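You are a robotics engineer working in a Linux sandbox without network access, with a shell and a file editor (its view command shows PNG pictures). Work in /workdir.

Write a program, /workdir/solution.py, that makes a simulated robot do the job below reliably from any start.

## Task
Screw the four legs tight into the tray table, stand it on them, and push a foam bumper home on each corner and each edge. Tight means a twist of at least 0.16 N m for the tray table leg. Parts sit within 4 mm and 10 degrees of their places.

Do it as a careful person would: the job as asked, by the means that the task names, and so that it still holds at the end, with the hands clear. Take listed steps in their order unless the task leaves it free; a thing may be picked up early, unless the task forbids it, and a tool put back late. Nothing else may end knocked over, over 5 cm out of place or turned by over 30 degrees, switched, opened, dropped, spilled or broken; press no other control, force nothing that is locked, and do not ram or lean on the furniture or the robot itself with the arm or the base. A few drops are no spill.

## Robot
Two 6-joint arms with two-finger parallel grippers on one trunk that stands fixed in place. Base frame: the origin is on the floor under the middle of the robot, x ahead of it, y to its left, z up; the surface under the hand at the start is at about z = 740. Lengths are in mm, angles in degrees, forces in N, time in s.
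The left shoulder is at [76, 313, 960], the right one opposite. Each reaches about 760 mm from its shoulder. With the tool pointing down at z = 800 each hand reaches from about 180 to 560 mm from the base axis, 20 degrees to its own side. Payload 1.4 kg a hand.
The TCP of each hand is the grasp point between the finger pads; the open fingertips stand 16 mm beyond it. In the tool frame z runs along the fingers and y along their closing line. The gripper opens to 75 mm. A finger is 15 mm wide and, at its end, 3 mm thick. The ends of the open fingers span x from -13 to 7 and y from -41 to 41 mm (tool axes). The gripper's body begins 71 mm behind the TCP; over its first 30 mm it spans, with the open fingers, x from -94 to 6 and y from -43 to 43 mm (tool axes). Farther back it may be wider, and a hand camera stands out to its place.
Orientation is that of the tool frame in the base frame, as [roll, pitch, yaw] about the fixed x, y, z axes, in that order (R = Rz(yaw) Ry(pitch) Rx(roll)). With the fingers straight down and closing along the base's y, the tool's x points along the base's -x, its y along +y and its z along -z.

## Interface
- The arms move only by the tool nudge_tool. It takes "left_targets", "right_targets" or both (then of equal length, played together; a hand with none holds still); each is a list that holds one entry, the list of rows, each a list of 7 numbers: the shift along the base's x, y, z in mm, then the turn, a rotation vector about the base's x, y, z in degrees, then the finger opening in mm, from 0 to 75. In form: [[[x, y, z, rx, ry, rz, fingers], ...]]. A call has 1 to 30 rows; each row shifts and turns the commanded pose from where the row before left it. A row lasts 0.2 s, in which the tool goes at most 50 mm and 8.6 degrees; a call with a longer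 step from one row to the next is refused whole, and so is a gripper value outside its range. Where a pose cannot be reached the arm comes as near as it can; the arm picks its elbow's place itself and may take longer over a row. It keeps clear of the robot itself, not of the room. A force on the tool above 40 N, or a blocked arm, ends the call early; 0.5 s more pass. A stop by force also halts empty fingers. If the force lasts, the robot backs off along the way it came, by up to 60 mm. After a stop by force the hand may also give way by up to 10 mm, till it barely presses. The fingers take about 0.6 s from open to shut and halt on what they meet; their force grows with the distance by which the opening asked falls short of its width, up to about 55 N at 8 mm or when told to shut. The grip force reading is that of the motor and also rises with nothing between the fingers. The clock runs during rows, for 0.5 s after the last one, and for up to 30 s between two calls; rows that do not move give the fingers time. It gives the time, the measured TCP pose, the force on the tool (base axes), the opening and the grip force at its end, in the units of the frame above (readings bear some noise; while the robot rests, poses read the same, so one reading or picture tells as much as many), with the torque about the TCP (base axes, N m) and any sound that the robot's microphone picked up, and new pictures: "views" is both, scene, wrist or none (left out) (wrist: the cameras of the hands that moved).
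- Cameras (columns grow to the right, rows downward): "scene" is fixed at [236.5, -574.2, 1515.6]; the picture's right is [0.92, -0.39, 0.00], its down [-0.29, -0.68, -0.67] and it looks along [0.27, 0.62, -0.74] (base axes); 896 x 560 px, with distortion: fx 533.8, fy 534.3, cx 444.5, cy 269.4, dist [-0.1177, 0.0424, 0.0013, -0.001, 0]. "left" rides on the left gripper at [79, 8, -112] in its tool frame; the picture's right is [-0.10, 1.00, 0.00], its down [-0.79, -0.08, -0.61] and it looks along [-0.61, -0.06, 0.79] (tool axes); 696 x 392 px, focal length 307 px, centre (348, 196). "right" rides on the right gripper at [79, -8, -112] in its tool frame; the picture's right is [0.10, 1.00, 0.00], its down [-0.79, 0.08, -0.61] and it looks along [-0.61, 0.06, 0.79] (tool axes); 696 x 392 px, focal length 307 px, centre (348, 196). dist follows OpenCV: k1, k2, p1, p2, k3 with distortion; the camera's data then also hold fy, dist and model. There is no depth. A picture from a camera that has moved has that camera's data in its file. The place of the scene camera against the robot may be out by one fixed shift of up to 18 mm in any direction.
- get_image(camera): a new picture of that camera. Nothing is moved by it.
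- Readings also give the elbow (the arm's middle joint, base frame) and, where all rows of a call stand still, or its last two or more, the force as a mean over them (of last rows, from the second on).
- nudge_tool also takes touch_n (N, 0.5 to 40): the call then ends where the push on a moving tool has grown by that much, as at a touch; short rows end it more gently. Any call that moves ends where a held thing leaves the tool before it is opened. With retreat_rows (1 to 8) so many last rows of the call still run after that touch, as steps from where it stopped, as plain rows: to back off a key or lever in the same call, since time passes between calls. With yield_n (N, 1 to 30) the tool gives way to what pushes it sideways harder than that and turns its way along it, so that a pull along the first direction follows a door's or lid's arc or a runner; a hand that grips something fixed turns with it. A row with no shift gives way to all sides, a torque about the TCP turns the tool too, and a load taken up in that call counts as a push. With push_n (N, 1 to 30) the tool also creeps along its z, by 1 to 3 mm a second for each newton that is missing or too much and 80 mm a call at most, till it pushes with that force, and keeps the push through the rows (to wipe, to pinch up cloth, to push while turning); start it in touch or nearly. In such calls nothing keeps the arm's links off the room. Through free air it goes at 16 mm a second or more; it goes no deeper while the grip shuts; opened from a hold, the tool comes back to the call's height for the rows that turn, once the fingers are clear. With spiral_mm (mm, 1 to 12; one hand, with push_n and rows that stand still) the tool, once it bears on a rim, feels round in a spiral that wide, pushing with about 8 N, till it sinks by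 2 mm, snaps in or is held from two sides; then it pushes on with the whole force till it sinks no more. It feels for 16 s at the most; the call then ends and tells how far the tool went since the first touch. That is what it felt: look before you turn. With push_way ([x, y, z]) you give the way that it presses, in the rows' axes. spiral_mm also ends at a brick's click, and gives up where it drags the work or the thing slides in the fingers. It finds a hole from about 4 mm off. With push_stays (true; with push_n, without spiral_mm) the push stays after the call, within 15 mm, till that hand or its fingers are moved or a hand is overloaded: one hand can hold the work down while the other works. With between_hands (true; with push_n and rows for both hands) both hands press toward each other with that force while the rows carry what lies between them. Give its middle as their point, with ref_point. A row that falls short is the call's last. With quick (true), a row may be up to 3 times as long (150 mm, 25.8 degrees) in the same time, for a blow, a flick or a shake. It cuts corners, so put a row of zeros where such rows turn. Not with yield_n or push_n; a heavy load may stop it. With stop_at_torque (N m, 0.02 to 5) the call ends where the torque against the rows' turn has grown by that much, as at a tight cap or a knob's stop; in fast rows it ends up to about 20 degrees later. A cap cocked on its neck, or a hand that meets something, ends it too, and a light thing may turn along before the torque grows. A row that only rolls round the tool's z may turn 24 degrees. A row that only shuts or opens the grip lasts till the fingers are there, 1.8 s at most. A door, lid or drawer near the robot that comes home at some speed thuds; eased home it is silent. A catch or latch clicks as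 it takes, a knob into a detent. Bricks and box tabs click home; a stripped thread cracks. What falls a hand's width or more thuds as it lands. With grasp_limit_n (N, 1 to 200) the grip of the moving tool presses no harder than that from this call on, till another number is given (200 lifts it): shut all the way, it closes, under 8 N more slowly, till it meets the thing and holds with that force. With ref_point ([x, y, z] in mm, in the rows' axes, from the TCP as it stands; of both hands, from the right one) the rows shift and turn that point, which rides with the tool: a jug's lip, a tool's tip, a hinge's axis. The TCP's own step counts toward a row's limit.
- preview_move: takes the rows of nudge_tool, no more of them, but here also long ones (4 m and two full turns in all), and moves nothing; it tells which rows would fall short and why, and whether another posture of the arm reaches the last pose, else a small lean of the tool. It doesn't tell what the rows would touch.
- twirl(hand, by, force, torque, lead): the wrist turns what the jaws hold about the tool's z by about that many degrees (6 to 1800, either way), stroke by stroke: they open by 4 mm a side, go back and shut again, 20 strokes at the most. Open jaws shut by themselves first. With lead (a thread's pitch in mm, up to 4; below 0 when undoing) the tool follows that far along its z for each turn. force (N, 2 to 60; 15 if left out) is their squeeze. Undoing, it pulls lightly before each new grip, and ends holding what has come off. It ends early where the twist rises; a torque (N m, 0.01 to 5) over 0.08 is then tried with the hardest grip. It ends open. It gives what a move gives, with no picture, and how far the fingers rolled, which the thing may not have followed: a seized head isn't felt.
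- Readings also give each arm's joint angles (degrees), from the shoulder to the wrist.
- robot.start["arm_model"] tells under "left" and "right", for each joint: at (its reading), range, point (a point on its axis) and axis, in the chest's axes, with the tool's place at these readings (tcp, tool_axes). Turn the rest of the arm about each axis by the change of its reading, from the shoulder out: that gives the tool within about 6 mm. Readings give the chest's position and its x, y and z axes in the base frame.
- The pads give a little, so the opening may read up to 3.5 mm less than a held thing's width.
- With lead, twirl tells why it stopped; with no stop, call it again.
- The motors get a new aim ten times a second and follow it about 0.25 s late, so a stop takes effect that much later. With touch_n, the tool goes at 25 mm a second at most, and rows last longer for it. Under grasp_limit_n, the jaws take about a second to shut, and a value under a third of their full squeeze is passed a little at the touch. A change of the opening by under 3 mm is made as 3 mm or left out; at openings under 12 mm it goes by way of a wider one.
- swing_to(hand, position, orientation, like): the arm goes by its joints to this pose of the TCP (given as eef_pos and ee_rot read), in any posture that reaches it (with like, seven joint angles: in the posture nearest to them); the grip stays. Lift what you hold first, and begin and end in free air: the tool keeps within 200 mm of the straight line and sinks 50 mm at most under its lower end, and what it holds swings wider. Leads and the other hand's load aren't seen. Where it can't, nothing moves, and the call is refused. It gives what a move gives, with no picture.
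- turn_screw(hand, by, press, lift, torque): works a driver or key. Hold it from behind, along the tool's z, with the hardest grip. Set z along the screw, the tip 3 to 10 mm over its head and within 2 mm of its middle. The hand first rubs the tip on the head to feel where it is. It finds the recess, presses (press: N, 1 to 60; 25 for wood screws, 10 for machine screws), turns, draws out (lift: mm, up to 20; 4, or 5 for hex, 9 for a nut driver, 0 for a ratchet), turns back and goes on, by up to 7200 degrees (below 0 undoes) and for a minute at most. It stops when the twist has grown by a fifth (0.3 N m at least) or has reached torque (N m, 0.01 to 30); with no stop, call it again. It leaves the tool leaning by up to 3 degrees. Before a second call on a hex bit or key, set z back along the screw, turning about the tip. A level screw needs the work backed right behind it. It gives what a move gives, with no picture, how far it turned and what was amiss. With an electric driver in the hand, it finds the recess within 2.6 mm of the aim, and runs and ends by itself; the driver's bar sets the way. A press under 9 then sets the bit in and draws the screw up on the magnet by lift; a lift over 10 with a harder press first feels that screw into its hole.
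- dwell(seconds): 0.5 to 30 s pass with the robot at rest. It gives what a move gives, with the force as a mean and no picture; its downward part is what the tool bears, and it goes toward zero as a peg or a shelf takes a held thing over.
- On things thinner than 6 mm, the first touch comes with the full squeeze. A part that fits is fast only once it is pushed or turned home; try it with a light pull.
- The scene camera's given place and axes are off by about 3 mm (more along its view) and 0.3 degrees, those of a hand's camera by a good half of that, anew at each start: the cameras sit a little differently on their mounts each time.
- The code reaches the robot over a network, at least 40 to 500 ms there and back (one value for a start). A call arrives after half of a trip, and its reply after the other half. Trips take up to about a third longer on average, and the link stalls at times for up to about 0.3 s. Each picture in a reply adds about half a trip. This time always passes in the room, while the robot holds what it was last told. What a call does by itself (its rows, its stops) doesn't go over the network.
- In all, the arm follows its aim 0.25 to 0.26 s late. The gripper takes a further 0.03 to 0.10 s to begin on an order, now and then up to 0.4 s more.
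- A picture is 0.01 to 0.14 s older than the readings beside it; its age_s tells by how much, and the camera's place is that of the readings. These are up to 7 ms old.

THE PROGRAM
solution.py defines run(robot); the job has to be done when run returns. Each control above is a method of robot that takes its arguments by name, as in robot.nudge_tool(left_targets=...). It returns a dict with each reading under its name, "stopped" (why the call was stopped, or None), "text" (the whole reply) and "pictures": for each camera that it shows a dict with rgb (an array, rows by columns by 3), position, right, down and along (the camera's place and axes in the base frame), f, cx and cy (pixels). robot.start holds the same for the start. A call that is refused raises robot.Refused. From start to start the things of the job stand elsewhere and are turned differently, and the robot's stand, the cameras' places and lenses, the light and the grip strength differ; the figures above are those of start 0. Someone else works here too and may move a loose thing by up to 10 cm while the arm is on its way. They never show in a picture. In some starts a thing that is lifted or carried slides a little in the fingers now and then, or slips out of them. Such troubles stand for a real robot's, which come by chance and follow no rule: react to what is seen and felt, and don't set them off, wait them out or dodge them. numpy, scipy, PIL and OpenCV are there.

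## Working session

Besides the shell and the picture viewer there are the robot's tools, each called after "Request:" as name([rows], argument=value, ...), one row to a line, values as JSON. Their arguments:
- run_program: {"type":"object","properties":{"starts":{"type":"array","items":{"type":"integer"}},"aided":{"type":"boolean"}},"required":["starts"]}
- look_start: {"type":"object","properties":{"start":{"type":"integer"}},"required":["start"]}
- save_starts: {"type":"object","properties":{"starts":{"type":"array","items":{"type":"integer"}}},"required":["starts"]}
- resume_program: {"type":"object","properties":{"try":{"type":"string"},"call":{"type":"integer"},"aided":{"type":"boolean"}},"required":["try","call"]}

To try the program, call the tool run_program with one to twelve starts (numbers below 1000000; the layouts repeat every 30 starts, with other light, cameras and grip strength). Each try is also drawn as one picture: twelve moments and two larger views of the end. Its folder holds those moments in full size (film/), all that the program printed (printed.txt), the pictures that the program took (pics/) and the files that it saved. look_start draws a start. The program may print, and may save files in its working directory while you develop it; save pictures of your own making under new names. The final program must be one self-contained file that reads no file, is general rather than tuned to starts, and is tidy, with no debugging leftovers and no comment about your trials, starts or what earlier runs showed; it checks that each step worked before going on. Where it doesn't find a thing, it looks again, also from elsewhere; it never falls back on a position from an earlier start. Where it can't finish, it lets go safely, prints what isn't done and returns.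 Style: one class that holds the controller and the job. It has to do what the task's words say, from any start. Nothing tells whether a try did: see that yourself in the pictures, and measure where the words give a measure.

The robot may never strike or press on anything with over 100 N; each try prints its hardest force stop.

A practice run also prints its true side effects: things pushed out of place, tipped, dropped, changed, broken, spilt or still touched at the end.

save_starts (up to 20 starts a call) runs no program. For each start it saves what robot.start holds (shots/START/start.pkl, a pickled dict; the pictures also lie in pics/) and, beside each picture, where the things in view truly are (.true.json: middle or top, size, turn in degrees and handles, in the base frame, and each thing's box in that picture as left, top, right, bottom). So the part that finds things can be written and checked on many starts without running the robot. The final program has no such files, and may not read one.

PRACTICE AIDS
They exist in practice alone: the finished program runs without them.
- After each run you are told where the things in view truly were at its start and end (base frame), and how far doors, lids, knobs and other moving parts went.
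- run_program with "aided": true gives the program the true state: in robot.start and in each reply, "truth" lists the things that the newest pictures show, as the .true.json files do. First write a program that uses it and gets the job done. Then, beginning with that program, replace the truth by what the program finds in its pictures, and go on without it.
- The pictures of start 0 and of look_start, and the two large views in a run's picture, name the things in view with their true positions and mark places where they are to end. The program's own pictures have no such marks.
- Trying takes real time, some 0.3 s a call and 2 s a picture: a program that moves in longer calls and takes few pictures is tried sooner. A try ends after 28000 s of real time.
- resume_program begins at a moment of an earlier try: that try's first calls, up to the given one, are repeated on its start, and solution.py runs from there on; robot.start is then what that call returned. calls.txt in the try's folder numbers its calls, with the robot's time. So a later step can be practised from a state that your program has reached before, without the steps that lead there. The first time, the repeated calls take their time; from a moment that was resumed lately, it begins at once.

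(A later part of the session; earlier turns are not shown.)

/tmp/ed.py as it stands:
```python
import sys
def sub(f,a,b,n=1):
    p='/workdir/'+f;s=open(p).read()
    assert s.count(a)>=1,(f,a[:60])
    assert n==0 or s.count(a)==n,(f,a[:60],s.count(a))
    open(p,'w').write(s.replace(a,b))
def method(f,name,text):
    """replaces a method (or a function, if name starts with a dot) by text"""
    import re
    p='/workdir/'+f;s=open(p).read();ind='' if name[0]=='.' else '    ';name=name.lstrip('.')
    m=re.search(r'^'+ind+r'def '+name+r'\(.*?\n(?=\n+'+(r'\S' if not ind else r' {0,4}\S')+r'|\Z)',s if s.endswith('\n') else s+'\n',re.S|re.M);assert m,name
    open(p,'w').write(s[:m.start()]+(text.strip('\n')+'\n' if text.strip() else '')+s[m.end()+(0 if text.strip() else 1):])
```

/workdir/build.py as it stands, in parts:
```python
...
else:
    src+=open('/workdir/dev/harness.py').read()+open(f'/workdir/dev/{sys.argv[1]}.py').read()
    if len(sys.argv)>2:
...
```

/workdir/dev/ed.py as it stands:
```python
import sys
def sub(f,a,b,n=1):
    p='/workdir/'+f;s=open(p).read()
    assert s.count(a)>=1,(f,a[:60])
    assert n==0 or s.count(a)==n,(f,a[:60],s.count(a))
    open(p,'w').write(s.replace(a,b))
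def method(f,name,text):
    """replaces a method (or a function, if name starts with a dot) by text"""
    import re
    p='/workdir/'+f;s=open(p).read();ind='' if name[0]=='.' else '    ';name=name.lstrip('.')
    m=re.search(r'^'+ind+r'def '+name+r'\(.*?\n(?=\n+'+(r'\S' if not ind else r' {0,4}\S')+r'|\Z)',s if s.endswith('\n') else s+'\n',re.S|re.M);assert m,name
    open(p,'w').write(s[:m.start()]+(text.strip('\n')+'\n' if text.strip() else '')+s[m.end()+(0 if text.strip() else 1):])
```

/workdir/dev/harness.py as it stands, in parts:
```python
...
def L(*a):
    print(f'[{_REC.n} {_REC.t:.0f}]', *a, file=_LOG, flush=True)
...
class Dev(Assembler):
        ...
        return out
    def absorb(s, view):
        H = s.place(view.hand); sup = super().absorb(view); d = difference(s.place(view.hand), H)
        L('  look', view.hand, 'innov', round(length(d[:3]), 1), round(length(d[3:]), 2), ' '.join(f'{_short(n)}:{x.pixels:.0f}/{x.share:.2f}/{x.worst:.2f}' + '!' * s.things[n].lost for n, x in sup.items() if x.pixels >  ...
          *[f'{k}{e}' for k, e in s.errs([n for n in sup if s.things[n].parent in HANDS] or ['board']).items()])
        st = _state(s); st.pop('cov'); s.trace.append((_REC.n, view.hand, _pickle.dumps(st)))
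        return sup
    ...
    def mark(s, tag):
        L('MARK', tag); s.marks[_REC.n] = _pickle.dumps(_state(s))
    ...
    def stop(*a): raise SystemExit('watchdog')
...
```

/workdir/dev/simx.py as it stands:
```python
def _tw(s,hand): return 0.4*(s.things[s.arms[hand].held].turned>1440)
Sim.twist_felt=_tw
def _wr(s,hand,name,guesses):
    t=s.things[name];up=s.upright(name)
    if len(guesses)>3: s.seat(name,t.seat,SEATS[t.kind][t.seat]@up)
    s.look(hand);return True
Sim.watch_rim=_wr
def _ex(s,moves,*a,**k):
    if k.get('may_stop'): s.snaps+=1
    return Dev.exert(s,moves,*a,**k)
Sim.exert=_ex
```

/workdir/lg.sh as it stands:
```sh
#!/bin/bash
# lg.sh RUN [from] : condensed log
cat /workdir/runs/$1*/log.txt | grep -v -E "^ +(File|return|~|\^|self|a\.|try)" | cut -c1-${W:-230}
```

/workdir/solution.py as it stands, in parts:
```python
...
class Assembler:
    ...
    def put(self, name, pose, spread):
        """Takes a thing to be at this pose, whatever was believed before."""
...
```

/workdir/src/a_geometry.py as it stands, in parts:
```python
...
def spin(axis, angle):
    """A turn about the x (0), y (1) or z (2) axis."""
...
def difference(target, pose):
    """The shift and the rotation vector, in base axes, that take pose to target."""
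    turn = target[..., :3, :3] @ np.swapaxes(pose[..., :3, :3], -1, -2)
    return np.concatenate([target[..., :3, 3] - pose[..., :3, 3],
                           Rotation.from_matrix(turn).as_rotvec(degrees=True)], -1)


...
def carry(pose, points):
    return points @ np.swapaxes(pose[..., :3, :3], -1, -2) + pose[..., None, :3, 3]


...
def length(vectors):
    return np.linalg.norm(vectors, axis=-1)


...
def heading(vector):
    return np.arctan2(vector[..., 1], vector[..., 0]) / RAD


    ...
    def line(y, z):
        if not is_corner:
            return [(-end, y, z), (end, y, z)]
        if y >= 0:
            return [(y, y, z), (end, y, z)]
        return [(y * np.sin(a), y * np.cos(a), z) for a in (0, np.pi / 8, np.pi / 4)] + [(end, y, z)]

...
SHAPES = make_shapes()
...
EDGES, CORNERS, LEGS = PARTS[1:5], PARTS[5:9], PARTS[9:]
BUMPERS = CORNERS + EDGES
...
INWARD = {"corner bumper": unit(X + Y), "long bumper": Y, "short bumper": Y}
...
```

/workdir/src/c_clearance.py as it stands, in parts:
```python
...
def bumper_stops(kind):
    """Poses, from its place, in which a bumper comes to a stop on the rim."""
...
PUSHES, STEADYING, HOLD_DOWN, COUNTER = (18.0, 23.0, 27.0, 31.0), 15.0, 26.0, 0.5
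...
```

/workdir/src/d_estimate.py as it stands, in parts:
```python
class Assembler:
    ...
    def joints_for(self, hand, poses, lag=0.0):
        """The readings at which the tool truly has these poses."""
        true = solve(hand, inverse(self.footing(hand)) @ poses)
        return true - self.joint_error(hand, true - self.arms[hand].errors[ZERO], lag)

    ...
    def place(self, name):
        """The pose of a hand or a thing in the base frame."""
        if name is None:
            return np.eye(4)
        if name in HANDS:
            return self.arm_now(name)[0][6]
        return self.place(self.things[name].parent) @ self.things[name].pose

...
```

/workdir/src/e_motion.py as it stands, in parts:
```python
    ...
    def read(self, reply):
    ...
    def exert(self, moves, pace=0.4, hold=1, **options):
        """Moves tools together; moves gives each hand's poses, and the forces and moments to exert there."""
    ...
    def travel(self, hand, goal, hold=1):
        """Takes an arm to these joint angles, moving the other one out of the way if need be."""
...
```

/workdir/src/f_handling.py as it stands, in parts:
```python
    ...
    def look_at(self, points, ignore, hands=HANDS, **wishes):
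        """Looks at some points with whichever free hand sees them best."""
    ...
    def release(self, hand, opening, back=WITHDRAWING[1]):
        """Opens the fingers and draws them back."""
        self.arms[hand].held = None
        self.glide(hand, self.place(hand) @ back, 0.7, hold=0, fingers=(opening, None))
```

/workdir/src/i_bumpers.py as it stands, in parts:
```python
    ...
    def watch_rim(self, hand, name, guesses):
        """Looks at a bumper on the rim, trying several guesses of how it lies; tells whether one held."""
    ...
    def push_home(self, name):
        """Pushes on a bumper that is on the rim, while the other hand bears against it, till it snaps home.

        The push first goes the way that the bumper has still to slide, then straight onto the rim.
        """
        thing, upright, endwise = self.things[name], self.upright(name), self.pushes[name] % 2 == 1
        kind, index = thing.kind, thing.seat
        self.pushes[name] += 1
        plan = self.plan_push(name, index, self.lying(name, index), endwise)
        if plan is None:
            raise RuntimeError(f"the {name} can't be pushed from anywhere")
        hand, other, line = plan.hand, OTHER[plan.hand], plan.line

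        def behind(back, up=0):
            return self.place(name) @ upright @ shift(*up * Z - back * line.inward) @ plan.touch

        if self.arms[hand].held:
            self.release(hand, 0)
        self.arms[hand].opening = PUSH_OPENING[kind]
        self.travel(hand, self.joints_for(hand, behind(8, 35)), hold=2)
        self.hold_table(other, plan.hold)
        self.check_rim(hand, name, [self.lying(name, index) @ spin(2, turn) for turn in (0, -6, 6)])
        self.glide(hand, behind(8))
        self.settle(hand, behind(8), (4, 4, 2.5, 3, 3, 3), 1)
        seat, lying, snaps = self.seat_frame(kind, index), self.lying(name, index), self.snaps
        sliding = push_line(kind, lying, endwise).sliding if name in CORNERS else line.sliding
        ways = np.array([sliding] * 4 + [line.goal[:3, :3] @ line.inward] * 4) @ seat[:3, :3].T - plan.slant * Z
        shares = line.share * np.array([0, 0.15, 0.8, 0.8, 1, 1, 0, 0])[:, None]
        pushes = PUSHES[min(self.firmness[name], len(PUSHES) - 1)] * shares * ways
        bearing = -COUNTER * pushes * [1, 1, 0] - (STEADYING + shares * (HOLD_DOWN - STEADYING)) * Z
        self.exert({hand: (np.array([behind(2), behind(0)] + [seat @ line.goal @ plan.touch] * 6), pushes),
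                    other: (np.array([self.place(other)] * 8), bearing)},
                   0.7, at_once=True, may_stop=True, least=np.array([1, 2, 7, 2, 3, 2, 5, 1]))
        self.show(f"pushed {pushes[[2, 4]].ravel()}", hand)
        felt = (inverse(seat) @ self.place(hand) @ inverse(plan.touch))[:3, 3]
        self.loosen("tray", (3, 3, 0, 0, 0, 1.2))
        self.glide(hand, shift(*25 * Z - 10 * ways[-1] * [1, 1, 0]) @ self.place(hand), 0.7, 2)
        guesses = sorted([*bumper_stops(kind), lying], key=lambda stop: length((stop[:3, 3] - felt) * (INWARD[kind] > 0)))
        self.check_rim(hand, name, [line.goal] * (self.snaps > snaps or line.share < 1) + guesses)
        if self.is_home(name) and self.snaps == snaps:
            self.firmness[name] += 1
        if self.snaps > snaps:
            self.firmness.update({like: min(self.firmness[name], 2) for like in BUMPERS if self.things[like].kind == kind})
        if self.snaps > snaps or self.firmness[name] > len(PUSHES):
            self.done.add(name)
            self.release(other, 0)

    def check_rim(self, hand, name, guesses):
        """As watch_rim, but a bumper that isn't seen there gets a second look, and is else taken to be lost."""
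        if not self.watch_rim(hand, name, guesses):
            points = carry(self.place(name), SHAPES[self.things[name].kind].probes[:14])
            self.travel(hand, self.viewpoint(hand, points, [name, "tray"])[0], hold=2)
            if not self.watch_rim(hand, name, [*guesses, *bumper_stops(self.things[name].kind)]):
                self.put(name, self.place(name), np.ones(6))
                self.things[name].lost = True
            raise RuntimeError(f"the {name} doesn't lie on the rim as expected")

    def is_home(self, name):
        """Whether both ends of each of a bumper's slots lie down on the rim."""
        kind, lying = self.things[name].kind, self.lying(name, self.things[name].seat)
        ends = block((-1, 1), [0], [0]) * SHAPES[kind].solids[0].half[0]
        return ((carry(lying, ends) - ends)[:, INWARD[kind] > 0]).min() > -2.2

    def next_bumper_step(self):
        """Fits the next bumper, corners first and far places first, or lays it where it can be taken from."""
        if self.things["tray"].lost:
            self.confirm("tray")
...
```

```bash
cd /workdir; cat src/h_turn.py; cat dev/sim.py
```

```text
    # ---------------------------------------------------------------------- turning the table over

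    def across(self):
        """The tray's pose, turned by half a turn if need be so that its x axis points to the left."""
        return self.place("tray") @ spin(2, 0 if self.place("tray")[1, 0] > 0 else 180)

    def holders(self):
        return [hand for hand in HANDS if self.arms[hand].held]

    def carry_table(self, motions, shares):
        """The hands that hold the table take it through these motions, bearing these shares of its weight."""
        hands = self.holders()
        weights = np.multiply.outer(shares, Z) * TABLE_WEIGHT / len(hands)
        middle = np.mean([self.place(hand)[:3, 3] for hand in hands], 0)
        levers = motions[:, :3, :3] @ (carry(self.place("tray"), TABLE_CENTRE)[0] - middle)
        self.exert({hand: (motions @ self.place(hand), weights, np.cross(levers, weights) / 1000)
                    for hand in hands}, 0.4, 2, at_once=True)
        for hand in hands:
            self.show("carry", hand)
            L("   miss", self.arms[hand].aim - self.arms[hand].joints, self.arms[hand].load, self.truth_near(middle, "top"))

    def watch_table(self, spread, frame=None):
        """Looks at the table, which is being held and may have moved by this much."""
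        self.loosen("tray", spread, frame)
        if min(self.arms[hand].width for hand in self.holders()) < 4:
            raise RuntimeError("the table slipped out of the fingers")
        supports = [self.absorb(view) for view in self.pictures(*self.holders())]
        L("   table", self.place("tray")[:3, 3], np.arccos(self.place("tray")[2, 2]) / RAD, self.errs(["tray"]), self.lowest("tray"))
        return any(self.is_seen("tray", support) for support in supports)

    def plan_tipping(self):
        """The hands lift the table by its far legs and turn with it, then let the legs pivot in the pads."""
        table, board = self.across(), self.place("board")
        outward, best = -table[:3, 1], None
        legs = [max(LEGS, key=lambda name: self.place(name)[:3, 3] @ (outward + SIDE[hand] * table[:3, 0]))
                for hand in HANDS]
        for rigid, spare in zip(*grid((65, 55), (10, 35, 60))):
            angles = np.r_[0, np.linspace(0, rigid, 6), np.linspace(rigid, ON_EDGE, 6), ON_EDGE]
            poses = rolling(table, -angles)
            feet = carry(inverse(board) @ poses[-1], block((-117, 117), [81], [137]))[:, 0].min()
            slide = (spare - BOARD_HALF[0] - feet) * np.minimum(angles / rigid, 1)
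            lifts = np.r_[0, 0, 8, 16, 16, 16, 16, np.zeros(7)]
            motions = shift(*np.outer(outward, slide) + np.outer(Z, lifts)) @ poses @ inverse(table)
            first, last = grid(np.arange(-20, 41, 5), np.arange(0, 61, 5))
            leans = first[:, None] + np.minimum(angles, rigid)
            leans += (last - leans[:, -1])[:, None] * np.maximum(angles - rigid, 0) / (ON_EDGE - rigid)
            ways = {}
            for hand, name in zip(HANDS, legs):
                hinges = (motions @ self.place(name) @ shift(0, 0, LEG_HALF - 45))[:, :3, 3]
                ways[hand] = shift(*hinges.T) @ pointing_down(heading(outward), leans)
                ways[hand][:, [0, -1]] = ways[hand][:, [0, -1]] @ WITHDRAWING[1]
            costs = (first - last + 60) / 60 + (65 - rigid) / 20 + 8 / spare
            plan = self.plan_both_hands(legs, ways, dict.fromkeys(HANDS, costs), motions, LEG_OPENING)
            if plan and (best is None or plan.cost < best.cost):
                best = plan
        return best

    def tilt(self):
        return np.arccos(np.clip(self.place("tray")[2, 2], -1, 1)) / RAD

    def tip_onto_edge(self, plan):
        """Tips the table toward the robot till it rests on a long edge and two feet."""
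        self.take_table(plan, 29, 200)
        self.attach("tray", "left")
        self.carry_table(plan.motions[1:7], [0.5, 1, 1, 1, 1, 1])
        self.watch_table((3, 1, 3, 1, 4, 1), self.place("left"))
        self.carry_table(shift(0, 0, [-3 - self.lowest("tray")[1]]), [0])
        self.attach("tray", None)
        self.send({hand: self.finger_row(hand, 0) for hand in HANDS}, grasp_limit_n=16)
        for share in (0.45, 0.65, 1, 1):
            self.touches_ground("tray")
            table, tilt = self.across(), self.tilt()
            shares = np.linspace(0, share, 5)[1:]
            poses = rolling(table, -shares * (ON_EDGE - tilt))
            along, edge = table[:3, 0], carry(table, TABLE_SECTION)[3]
            weight = np.cross(carry(poses, TABLE_CENTRE)[:, 0] - edge, Z) @ along * TABLE_WEIGHT / 2
            moves = {}
            for hand in HANDS:
                now = self.place(hand)
                hinges = carry(poses @ inverse(table), now[None, :3, 3])[:, 0]
                turn = difference(plan.ways[hand][-2], now)[3:] @ along * np.r_[0, 0, 0, along]
                radial = np.cross(np.cross(along, hinges - edge), along)
                forces = (np.cross(along, radial) * ((weight - PIVOT_FRICTION) / length(radial) ** 2)[:, None]
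                          - 2 * unit(radial))
                tools = np.array([moved(shift(*hinge - now[:3, 3]) @ now, turn * part)
                                  for hinge, part in zip(hinges, shares)])
                moves[hand] = tools, forces, along * PIVOT_FRICTION / 1000
            self.exert(moves, 0.3, 2)
            for hand in HANDS:
                self.show("tip", hand)
                L("   miss", difference(moves[hand][0][-1], self.place(hand)), self.truth_near(edge, "top"))
            self.things["tray"].pose = poses[-1] @ inverse(table) @ self.place("tray")
            is_seen = self.watch_table((2, 4, 2, 4, 0.5, 1), poses[-1] @ shift(0, 115, 0))
            if is_seen and self.tilt() > ON_EDGE - 3:
                break
        self.relax(*HANDS)
        for hand in HANDS:
            self.release(hand, LEG_OPENING + 10)
        self.loosen("tray", (3, 3, 0, 0, 0, 1))
        self.confirm("tray")

    def plan_standing(self):
        """One hand pinches the slab's top edge, carries the table to its place and rolls it onto its feet."""
        table, board = self.across(), self.place("board")
        table = table @ spin(2, 0 if table[2, 1] < 0 else 180)
        angles = np.r_[np.full(4, self.tilt()), 115, 125, 135, 145, 152, 160, 180, 180]
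        shares, lifts = np.r_[0, 0, 0, 0.25, 0.5, 0.75, 0.95, np.ones(5)], np.r_[0, 0, 40, 45, 45, 35, 15, np.zeros(5)]
        poses = shift(0, 0, lifts) @ rolling(table, self.tilt() - angles)
        spot, angle, roll = grid((-25, 0, 25), np.arange(-50, 51, 10), (90, -90))
        pinches = shift(spot, 14 - TRAY_HALF[1], 0) @ spin(2, angle - 90) @ spin(1, -90) @ spin(2, roll)
        x, y, turn = grid(board[0, 3] + np.arange(-75, 76, 25), board[1, 3] + np.arange(-90, 91, 30),
                          np.arange(-90, 91, 15))
        wishes = np.hypot(x - 400, y) / 100 + np.abs(turn) / 90
        parts, best = self.table_parts(), None
        spheres = self.spheres_of(parts)[::2]
        for count, i in enumerate(np.argsort(wishes)):
            if best and wishes[i] + 2 > best.cost:
                break
            turned = poses.copy()
            turned[:, :3, :3] = (spin(2, turn[i] * shares) @ poses)[:, :3, :3]
            path = carry(spin(2, turn[i]), poses[:, :3, 3] - poses[-1, :3, 3])[:, :2] + [x[i], y[i]]
            turned[:, :2, 3] = poses[0, :2, 3] + np.outer(shares, path[7] - poses[0, :2, 3])
            turned[7:, :2, 3] = path[7:]
            motions = turned @ inverse(table)
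            feet = carry(inverse(board) @ turned[-1], STUDS)[:, :2]
            if ((np.abs(feet) > BOARD_HALF - 25).any()
                    or self.clearance(placed_spheres(motions[2:], spheres), parts, floor=False).min() < 8):
                continue
            ways = motions @ (table @ pinches)[:, None]
            ways[:, -2:, :3, :3] = ways[:, -3:-2, :3, :3]
            ways[:, [0, -1]] = ways[:, [0, -1]] @ WITHDRAWING[1]
            for hand in HANDS:
                costs = self.feasible(hand, ways, wishes[i] + np.abs(spot) / 25 + (angle / 50) ** 2,
                                      GRASP_OPENING, parts, 3, 10, (parts, motions))
                if costs.min() < (best.cost if best else np.inf):
                    best = SimpleNamespace(hand=hand, way=ways[np.argmin(costs)], poses=motions @ self.place("tray"),
                                           cost=costs.min())
        return best

    def tip_onto_feet(self, plan):
        hand = plan.hand
        self.reach(hand, "tray", inverse(plan.poses[0]) @ plan.way[1], GRASP_OPENING)
        self.clasp(hand, "tray", 12)
        self.attach("tray", hand)
        self.watch_table((2, 0.5, 2, 1, 2, 1), self.place(hand))
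        self.carry_table(plan.poses[1:10] @ inverse(self.place("tray")), [0.5, 1, 1, 1, 1, 0.9, 0.4, 0.2, 0.25])
        self.watch_table((2, 0.5, 2, 1, 2, 1), self.place(hand))
        self.attach("tray", None)
        self.touches_ground("tray")
        table = self.place("tray")
        table = table @ spin(2, 0 if table[2, 1] < 0 else 180)
        motions = rolling(table, (self.tilt() - 180) * np.linspace(0.25, 1, 4)) @ inverse(table)
        tools = np.tile(self.place(hand), (4, 1, 1))
        tools[:, :3, 3] = (motions @ tools)[:, :3, 3] + np.outer([1, 0.6, 0.2, 0], 8 * Z)
        self.exert({hand: (tools, np.outer([1, 1, 1, 0], 3 * Z))}, 0.3, 2, fingers=(38, None))
        self.things["tray"].pose = motions[-1] @ self.place("tray")
        self.loosen("tray", (5, 5, 3, 2, 2, 3))
        self.stands_upright("tray")
        self.release(hand, GRASP_OPENING + 5)
        self.confirm("tray")
"""sim.py MAIN state...   (state: start number of /tmp/sv, or run:call) kinematic dry run without pictures"""
exec(open('/workdir/dev/lib.py').read())
VERB='-v' in sys.argv
import collections
class Fake:
    class Refused(Exception): pass
    def __init__(s,a): s.a=a
    def __getattr__(s,name):
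        def call(**k):
            _REC.n+=1;_REC.t+=.6;d=collections.defaultdict(lambda:[0,0,0]);d['stopped']=None;d['text']=''
            if _REC.n>3000: raise SystemExit('too many calls')
            for h in HANDS:
                arm=s.a.arms[h];d[h+'_joint angles']=to_readings(h,arm.aim);d[h+'_grip_width']=max(arm.opening,s.a.fake_width.get(h,0) if arm.opening<1 else 0)
                for r in k.get(h+'_targets',[[]])[0]: assert max(length(np.array(r[:3]))/50,length(np.array(r[3:6]))/8.6)<=(3 if k.get('quick') else 1),r
            _REC.t+=.2*max(len(k.get(h+'_targets',[[]])[0]) for h in HANDS)
            return d
        return call
class Sim(Dev):
    def look(s,hand):
        s.pics+=1;_REC.n+=1;_REC.t+=1.1
        return {n:SimpleNamespace(pixels=300,share=1,worst=1) for n in s.things}
    def pictures(s,*hands):
        s.pics+=len(hands);_REC.n+=1;_REC.t+=1.1;return list(hands)
    def absorb(s,view): return {n:SimpleNamespace(pixels=300,share=1,worst=1) for n in s.things}
    def survey(s): pass
    def clasp(s,hand,name,width,*a,**k):
        s.fake_width[hand]=width-1;return super().clasp(hand,name,width,*a,**k)
    def learn_friction(s,*a): pass
def sim_state(x):
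    a=Sim.__new__(Sim);a.views=[];a.trace=[];a.marks={}
    if ':' in x: r,n=x.split(':');_load(a,pickle.loads(run_of(r)['marks'][int(n)]))
    else: _load(a,pickle.load(open(f'/workdir/dev/sv/sv{x}.pkl','rb')))
    a.robot=Fake(a);a.pics=0;a.fake_width={h:x.width for h,x in a.arms.items() if x.held}
    for arm in a.arms.values(): arm.size=(392,696);arm.focal=307;arm.centre=np.array([347.5,195.5])
    return a
_REC=SimpleNamespace(n=0,t=0,truth=None)
if os.path.exists('/workdir/dev/simx.py'): exec(open('/workdir/dev/simx.py').read())
if __name__=='__main__' and sys.argv[0].endswith('sim.py'):
    exec(open(f'/workdir/dev/{sys.argv[1]}.py').read())
    for x in [x for x in sys.argv[2:] if x!='-v']:
        a=sim_state(x);_REC.n=_REC.t=0;t=time.time()
        try: main(a)
        except BaseException: print(_tb.format_exc()[-900:])
        print('==',x,'calls',_REC.n,'pics',a.pics,'t',round(_REC.t),'cpu',round(time.time()-t),flush=True)
```

```bash
cd /workdir; python3 - <<'E'
exec(open('/workdir/dev/ed.py').read())
sub('src/i_bumpers.py','''        self.pushes[name] += 1
        plan = self.plan_push''','''        plan = self.plan_push''')
sub('src/i_bumpers.py','''        self.check_rim(hand, name, [self.lying(name, index) @ spin(2, turn) for turn in (0, -6, 6)])
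''','''        if not self.watch_rim(hand, name, [self.lying(name, index) @ spin(2, turn) for turn in (0, -6, 6)]):
            self.find_on_rim(hand, name)
            self.travel(hand, self.joints_for(hand, behind(8, 35)))
''')
sub('src/i_bumpers.py','''        self.exert({hand: (np.array([behind(2)''','''        self.pushes[name] += 1
        self.exert({hand: (np.array([behind(2)''')
s=open('src/i_bumpers.py').read()
a=s.index("        guesses = sorted([*bumper_stops");b=s.index("    def is_home")
s=s[:a]+'''        if self.snaps > snaps:
            self.watch_rim(hand, name, [np.eye(4)])
            self.firmness.update({like: min(self.firmness[name], 2) for like in BUMPERS
                                  if self.things[like].kind == kind})
        else:
            guesses = sorted([*bumper_stops(kind), lying, line.goal],
                             key=lambda stop: length((stop[:3, 3] - felt) * (INWARD[kind] > 0)))
            if not self.watch_rim(hand, name, guesses):
                self.find_on_rim(hand, name)
            self.firmness[name] += self.is_home(name)
        if self.snaps > snaps or self.firmness[name] > len(PUSHES):
            self.done.add(name)
            self.release(other, 0)

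    def find_on_rim(self, hand, name):
        """Takes a better look at a bumper that should be on the rim."""
        kind, index = self.things[name].kind, self.things[name].seat
        lying = self.lying(name, index)
        self.look_at(carry(self.place(name), SHAPES[kind].probes[:14]), [name, "tray"], [hand], facing=Z)
        if not self.watch_rim(hand, name, [lying, *bumper_stops(kind)]):
            self.put(name, self.place(name), np.ones(6))
            self.things[name].lost = True
            raise RuntimeError(f"the {name} has come off the rim")

'''+s[b:]
open('src/i_bumpers.py','w').write(s)
sub('dev/simx.py',"if len(guesses)>3: s.seat","if len(guesses)!=3: s.seat")
sub('dev/harness.py','''    def absorb(s, view):
        H = s.place(view.hand); sup = super().absorb(view); d = difference(s.place(view.hand), H)
        L(''','''    def watch_rim(s, *a):
        s.quiet = True
        try: return super().watch_rim(*a)
        finally: s.quiet = False
    def absorb(s, view):
        H = s.place(view.hand); sup = super().absorb(view); d = difference(s.place(view.hand), H)
        if not getattr(s, 'quiet', 0): L(''')
E
cat > dev/m_b5.py <<'E'
def main(a):
    for i in range(12):
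        if a.done>=set(BUMPERS): break
        a.mark('step');a.next_bumper_step()
        if max(a.pushes[n] for n in EDGES if n not in a.done)>=4: break
    L('tray',a.place('tray')[:3,3],heading(a.place('tray')[:3,0]),a.done)
E
timeout 500 python3 dev/sim.py m_b5 042_start22:387 2>&1 | tail -5;  cat > dev/m_x.py <<'E'
def main(a):
    a.pushes['short bumper 1']=1;a.push_home('short bumper 1')
E
timeout 500 python3 dev/sim.py m_x 045_start22:440 -v 2>&1 | tail -8;python3 build.py m_b5 042_start22 387
```

```text
  File "<string>", line 4, in main
  File "<string>", line 2448, in next_bumper_step
RuntimeError: no bumper can be brought to its place

== 042_start22:387 calls 86 pics 22 t 213 cpu 8
MARK push_home short bumper 1
  pushing short bumper 1 1 right 0.8 at [-74.7  -4.    6.4] [ 0.6  0.  -0.8] slant 0.0 q [ 35. -16. 143.  21.  22.  33.] hold [ 391. -107.  905.]
  settle right 0.1 calls 0
pushed [ 9.1  2.3 -0.1 11.3  2.9 -0.1] right p [ 316.9 -206.3  894.8] q [ 22.3 -22.1 146.6  17.6   6.2  10.4] lag [ 0.1  0.8  0.7  0.9 -0.5  0.3] F [0, 0, 0] [0, 0, 0] w 0.0
== 045_start22:440 calls 12 pics 2 t 34 cpu 1
2581 lines
```

Request:
resume_program(try="042_start22", call=387, aided=true)

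```text
start 22: the program ran to its end; ended at 1387 s after 56 calls; force stops 0; side effects: tray top is still touched; picture: runs/046_start22/film.png
truly, at the start (base frame, mm): tray table top middle [360.0, 10.0, 760.0], turned -90.0 degrees; tray table leg middle [498.0, 287.0, 761.0], turned 95.0 degrees; tray table leg middle [468.0, 377.0, 761.0], turned -96.0 degrees; tray table leg middle [446.0, 215.0, 811.0], turned 16.0 degrees; tray table leg middle [507.0, 191.0, 762.0], turned -177.0 degrees; corner bumper middle [321.0, 244.0, 762.0], turned 45.0 degrees; corner bumper middle [321.0, 344.0, 762.0], turned 45.0 degrees; corner bumper middle [231.0, 244.0, 762.0], turned 45.0 degrees; corner bumper middle [231.0, 344.0, 762.0], turned 45.0 degrees; long edge bumper middle [360.0, -211.0, 762.0], turned 0.0 degrees; short edge bumper middle [280.0, -336.0, 762.0], turned 0.0 degrees; long edge bumper middle [360.0, -273.0, 762.0], turned 0.0 degrees; short edge bumper middle [440.0, -336.0, 762.0], turned 0.0 degrees; work board middle [360.0, 10.0, 743.0], turned -90.0 degrees; tray table leaflet middle [710.0, 101.0, 873.0], turned -87.0 degrees
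truly, at the end (base frame, mm): tray table top middle [386.0, -12.0, 876.0], turned -91.0 degrees; tray table leg middle [455.0, 104.0, 811.0], turned -74.0 degrees; tray table leg middle [321.0, 106.0, 811.0], turned 105.0 degrees; tray table leg middle [318.0, -128.0, 811.0], turned -54.0 degrees; corner bumper middle [490.0, 138.0, 884.0], turned 134.0 degrees; corner bumper middle [283.0, -161.0, 884.0], turned -46.0 degrees; corner bumper middle [485.0, -164.0, 884.0], turned 44.0 degrees; corner bumper middle [287.0, 141.0, 884.0], turned -136.0 degrees; long edge bumper middle [359.0, -210.0, 762.0], turned 0.0 degrees; short edge bumper middle [279.0, -335.0, 762.0], turned 0.0 degrees; long edge bumper middle [496.0, -13.0, 884.0], turned 89.0 degrees; short edge bumper middle [370.0, -201.0, 883.0], turned 23.0 degrees; work board middle [359.0, 11.0, 743.0], turned -90.0 degrees; tray table leaflet middle [710.0, 101.0, 873.0], turned -87.0 degrees
n run
    try: main(a)
         ~~~~^^^
  File "solution.py", line 2576, in main
    a.mark('step');a.next_bumper_step()
                   ~~~~~~~~~~~~~~~~~~^^
  File "solution.py", line 2432, in next_bumper_step
    return self.push_home(name)
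           ~~~~~~~~~~~~~~^^^^^^
  File "solution.py", line 2542, in method
    try: return getattr(Assembler, name)(s, *a, **k)
                ~~~~~~~~~~~~~~~~~~~~~~~~^^^^^^^^^^^^
  File "solution.py", line 2404, in push_home
    self.find_on_rim(hand, name)
    ~~~~~~~~~~~~~~~~^^^^^^^^^^^^
  File "solution.py", line 2418, in find_on_rim
    raise RuntimeError(f"the {name} has come off the rim")
RuntimeError: the short bumper 1 has come off the rim

calls 443 time 1387.1 cpu 20 wall 255
```

```bash
cd /workdir; ./lg.sh 046 | grep -v " look " | cut -c1-230 | head -140
```

```text
[387 0] MARK step
[387 0]   fitting 0 [500.9  -6. ] long bumper 1 right 3.8 at [21.1  4.   6.7] [ 0.5  0.  -0.9] q [ 30.  58.  39.  60. -20. -40.] hold [377. -11. 901.]
[387 0] MARK fit_bumper 
[387 0] MARK pick_up right long bumper 1 12
[391 1224]   grip right 0 -> 23.0 5.9
[398 1252]   grip right 0 -> 29.2 42.9
[399 1253]    off [ -2.8 -34.1   7.4  -9.6   0.5  -0.4] ('true', array([ -4.5, -34.1,   7. ]), -1, 81, [387.0, -12.0], -91.0) 29.2
[399 1253] MARK entry
[401 1264] entered right p [525.8  13.9 890.6] q [ 30.   59.8  35.3  62.8 -20.4 -39.4] lag [-2.6 -1.2  0.7  6.2  4.9 -1.1] F [5.6, 10.0, 1.5] [-0.16, 0.06, -0.05] w 29.2
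[402 1265]    off [ -1.9 -23.8  -0.6  -3.5   0.  -11.5] ('true', array([ -2.5, -23. ,   0. ]), -12, 91, [387.0, -12.0], -91.0) 29.2
[402 1265]    miss [ 1.2  1.6 -2.3]
[404 1270] MARK step
[404 1270] MARK push_home long bumper 1
[404 1270]   pushing long bumper 1 0 right 2.9 at [-37.7 -21.6   6.6] [ 0.3 -0.2 -0.9] slant 0.05 q [24. 49. 55. 54. -7. 28.] hold [375. -16. 904.]
[407 1277]    rim [1.5, 1.2, 1.3] [ -4.5 -20.1   0.6  -0.4   0.8 -12.1] ('true', array([ -2.5, -23. ,   0. ]), -12, 91, [387.0, -12.0], -91.0)
[409 1282]   settle right 0.27 calls 1
[410 1288] SOUND heard: snap
[410 1288] pushed [-14.5  -4.1  -0.8 -18.    0.3  -1. ] right p [522.6 -57.2 888.4] q [23.4 48.5 56.1 53.7 -5.8 27.1] lag [ 0.1 -1.8 -1.  -1.  -0.5  0.4] F [0.4, 0.0, -0.5] [-0.04, 0.06, 0.0] w 0.0
[412 1292]    rim [1.8] [ 0.2  1.5  0.6 -2.   0.   0.1] ('true', array([-0.1,  1. ,  0. ]), 0, 90, [387.0, -12.0], -91.0)
[413 1295] MARK step
[413 1295]   fitting 1 [268.4  -5. ] None
[413 1295]   plan long bumper 2 None
[413 1295]   fitting 0 [384.6 159.1] None
[413 1295]   fitting 1 [ 382.1 -170.9] short bumper 1 right 2.4 at [-33.8   4.    6.3] [ 0.1  0.  -1. ] q [ 19.  12. 110.  49.   2.   4.] hold [402.  39. 905.]
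[413 1295] MARK fit_bumper 
[413 1295] MARK pick_up right short bumper 1 12
[417 1307]   grip right 0 -> 22.0 7.7
[425 1330]    off [ -0.4 -36.6   8.6  -9.2   0.6  -0.3] ('true', array([ -2.6, -36.1,   8. ]), 0, 81, [387.0, -12.0], -91.0) 19.8
[427 1336]   grip right 0 -> 29.2 42.3
[428 1337]    off [ -2.5 -32.9   8.7 -10.2   0.5   0.4] ('true', array([ -3.6, -33.1,   8. ]), 0, 81, [386.0, -12.0], -91.0) 29.2
[428 1337] MARK entry
[430 1349] entered right p [ 347.6 -199.4  889. ] q [ 17.9  11.6 111.5  47.7   0.    3.3] lag [ -1.    1.2  -3.4 -11.7   1.4   0.4] F [-11.6, -1.1, 1.8] [-0.01, 0.27, 0.2] w 29.2
[431 1350]    off [ -1.4 -20.   -0.5   0.4  -0.1  18.5] ('true', array([ -2.6, -20.9,   0. ]), 18, 91, [387.0, -12.0], -91.0) 29.2
[431 1350]    miss [-7.7  1.9 -0.2]
[433 1355] MARK step
[433 1355] MARK push_home short bumper 1
[433 1355]   pushing short bumper 1 1 right 1.7 at [ 15.9 -22.    5.6] [ 0.   0.3 -1. ] slant 0.0 q [  3.  17. 109.  52. -13.  97.] hold [406.  40. 906.]
[436 1363]    rim [1.5, 1.6, 1.8] [ -0.9 -20.1   0.1   0.5  -0.1  19. ] ('true', array([ -2.6, -20.9,  -1. ]), 18, 92, [387.0, -12.0], -91.0)
[437 1366]   settle right 0.13 calls 0
[438 1372] pushed [ 4.4 14.4 -0.1  0.1 18.  -0.1] right p [ 401.7 -154.7  908.6] q [  4.7  18.4 107.8  51.1 -23.4  96.6] lag [-2.2  0.7  1.1  1.  10.6 -0.2] F [-0.1, 7.1, 5.8] [0.05, -0.02, 0.05] w 0.0
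[440 1375]    rim [0.0, 0.1, 0.3, 0.4, 0.4, 0.1, 0.3, 0.3, 0.3, 0.6] [ -0.9 -20.1   0.    0.   -0.   19. ] ('true', array([-12.1, -27.9,  -1. ]), 24, 92, [387.0, -12.0], -91.0)
[443 1387]    rim [0.8, 0.1, 0.2, 0.2, 0.2, 0.3, 0.2, 0.1, 0.3] [ -0.9 -20.1  -0.    0.   -0.   19. ] ('true', array([-11.1, -27.9,  -1. ]), 24, 92, [386.0, -12.0], -91.0)
[443 1387] FAILED push_home the short bumper 1 has come off the rim
[443 1387] Traceback (most recent call last):
    raise RuntimeError(f"the {name} has come off the rim")
RuntimeError: the short bumper 1 has come off the rim

[443 1387] MARK end
```

```bash
cd /workdir; wc -l src/*.py dev/harness.py; ls; ls tries 2>/dev/null | tail -5
```

```text
   364 src/a_geometry.py
   244 src/b_pictures.py
   171 src/c_clearance.py
   412 src/d_estimate.py
   351 src/e_motion.py
   183 src/f_handling.py
   255 src/g_legs.py
   161 src/h_turn.py
   307 src/i_bumpers.py
   124 dev/harness.py
  2572 total
build.py
dev
k0.py
lg.sh
maps.py
pics
runs
shots
solution.py
src
start0
summ.py
```

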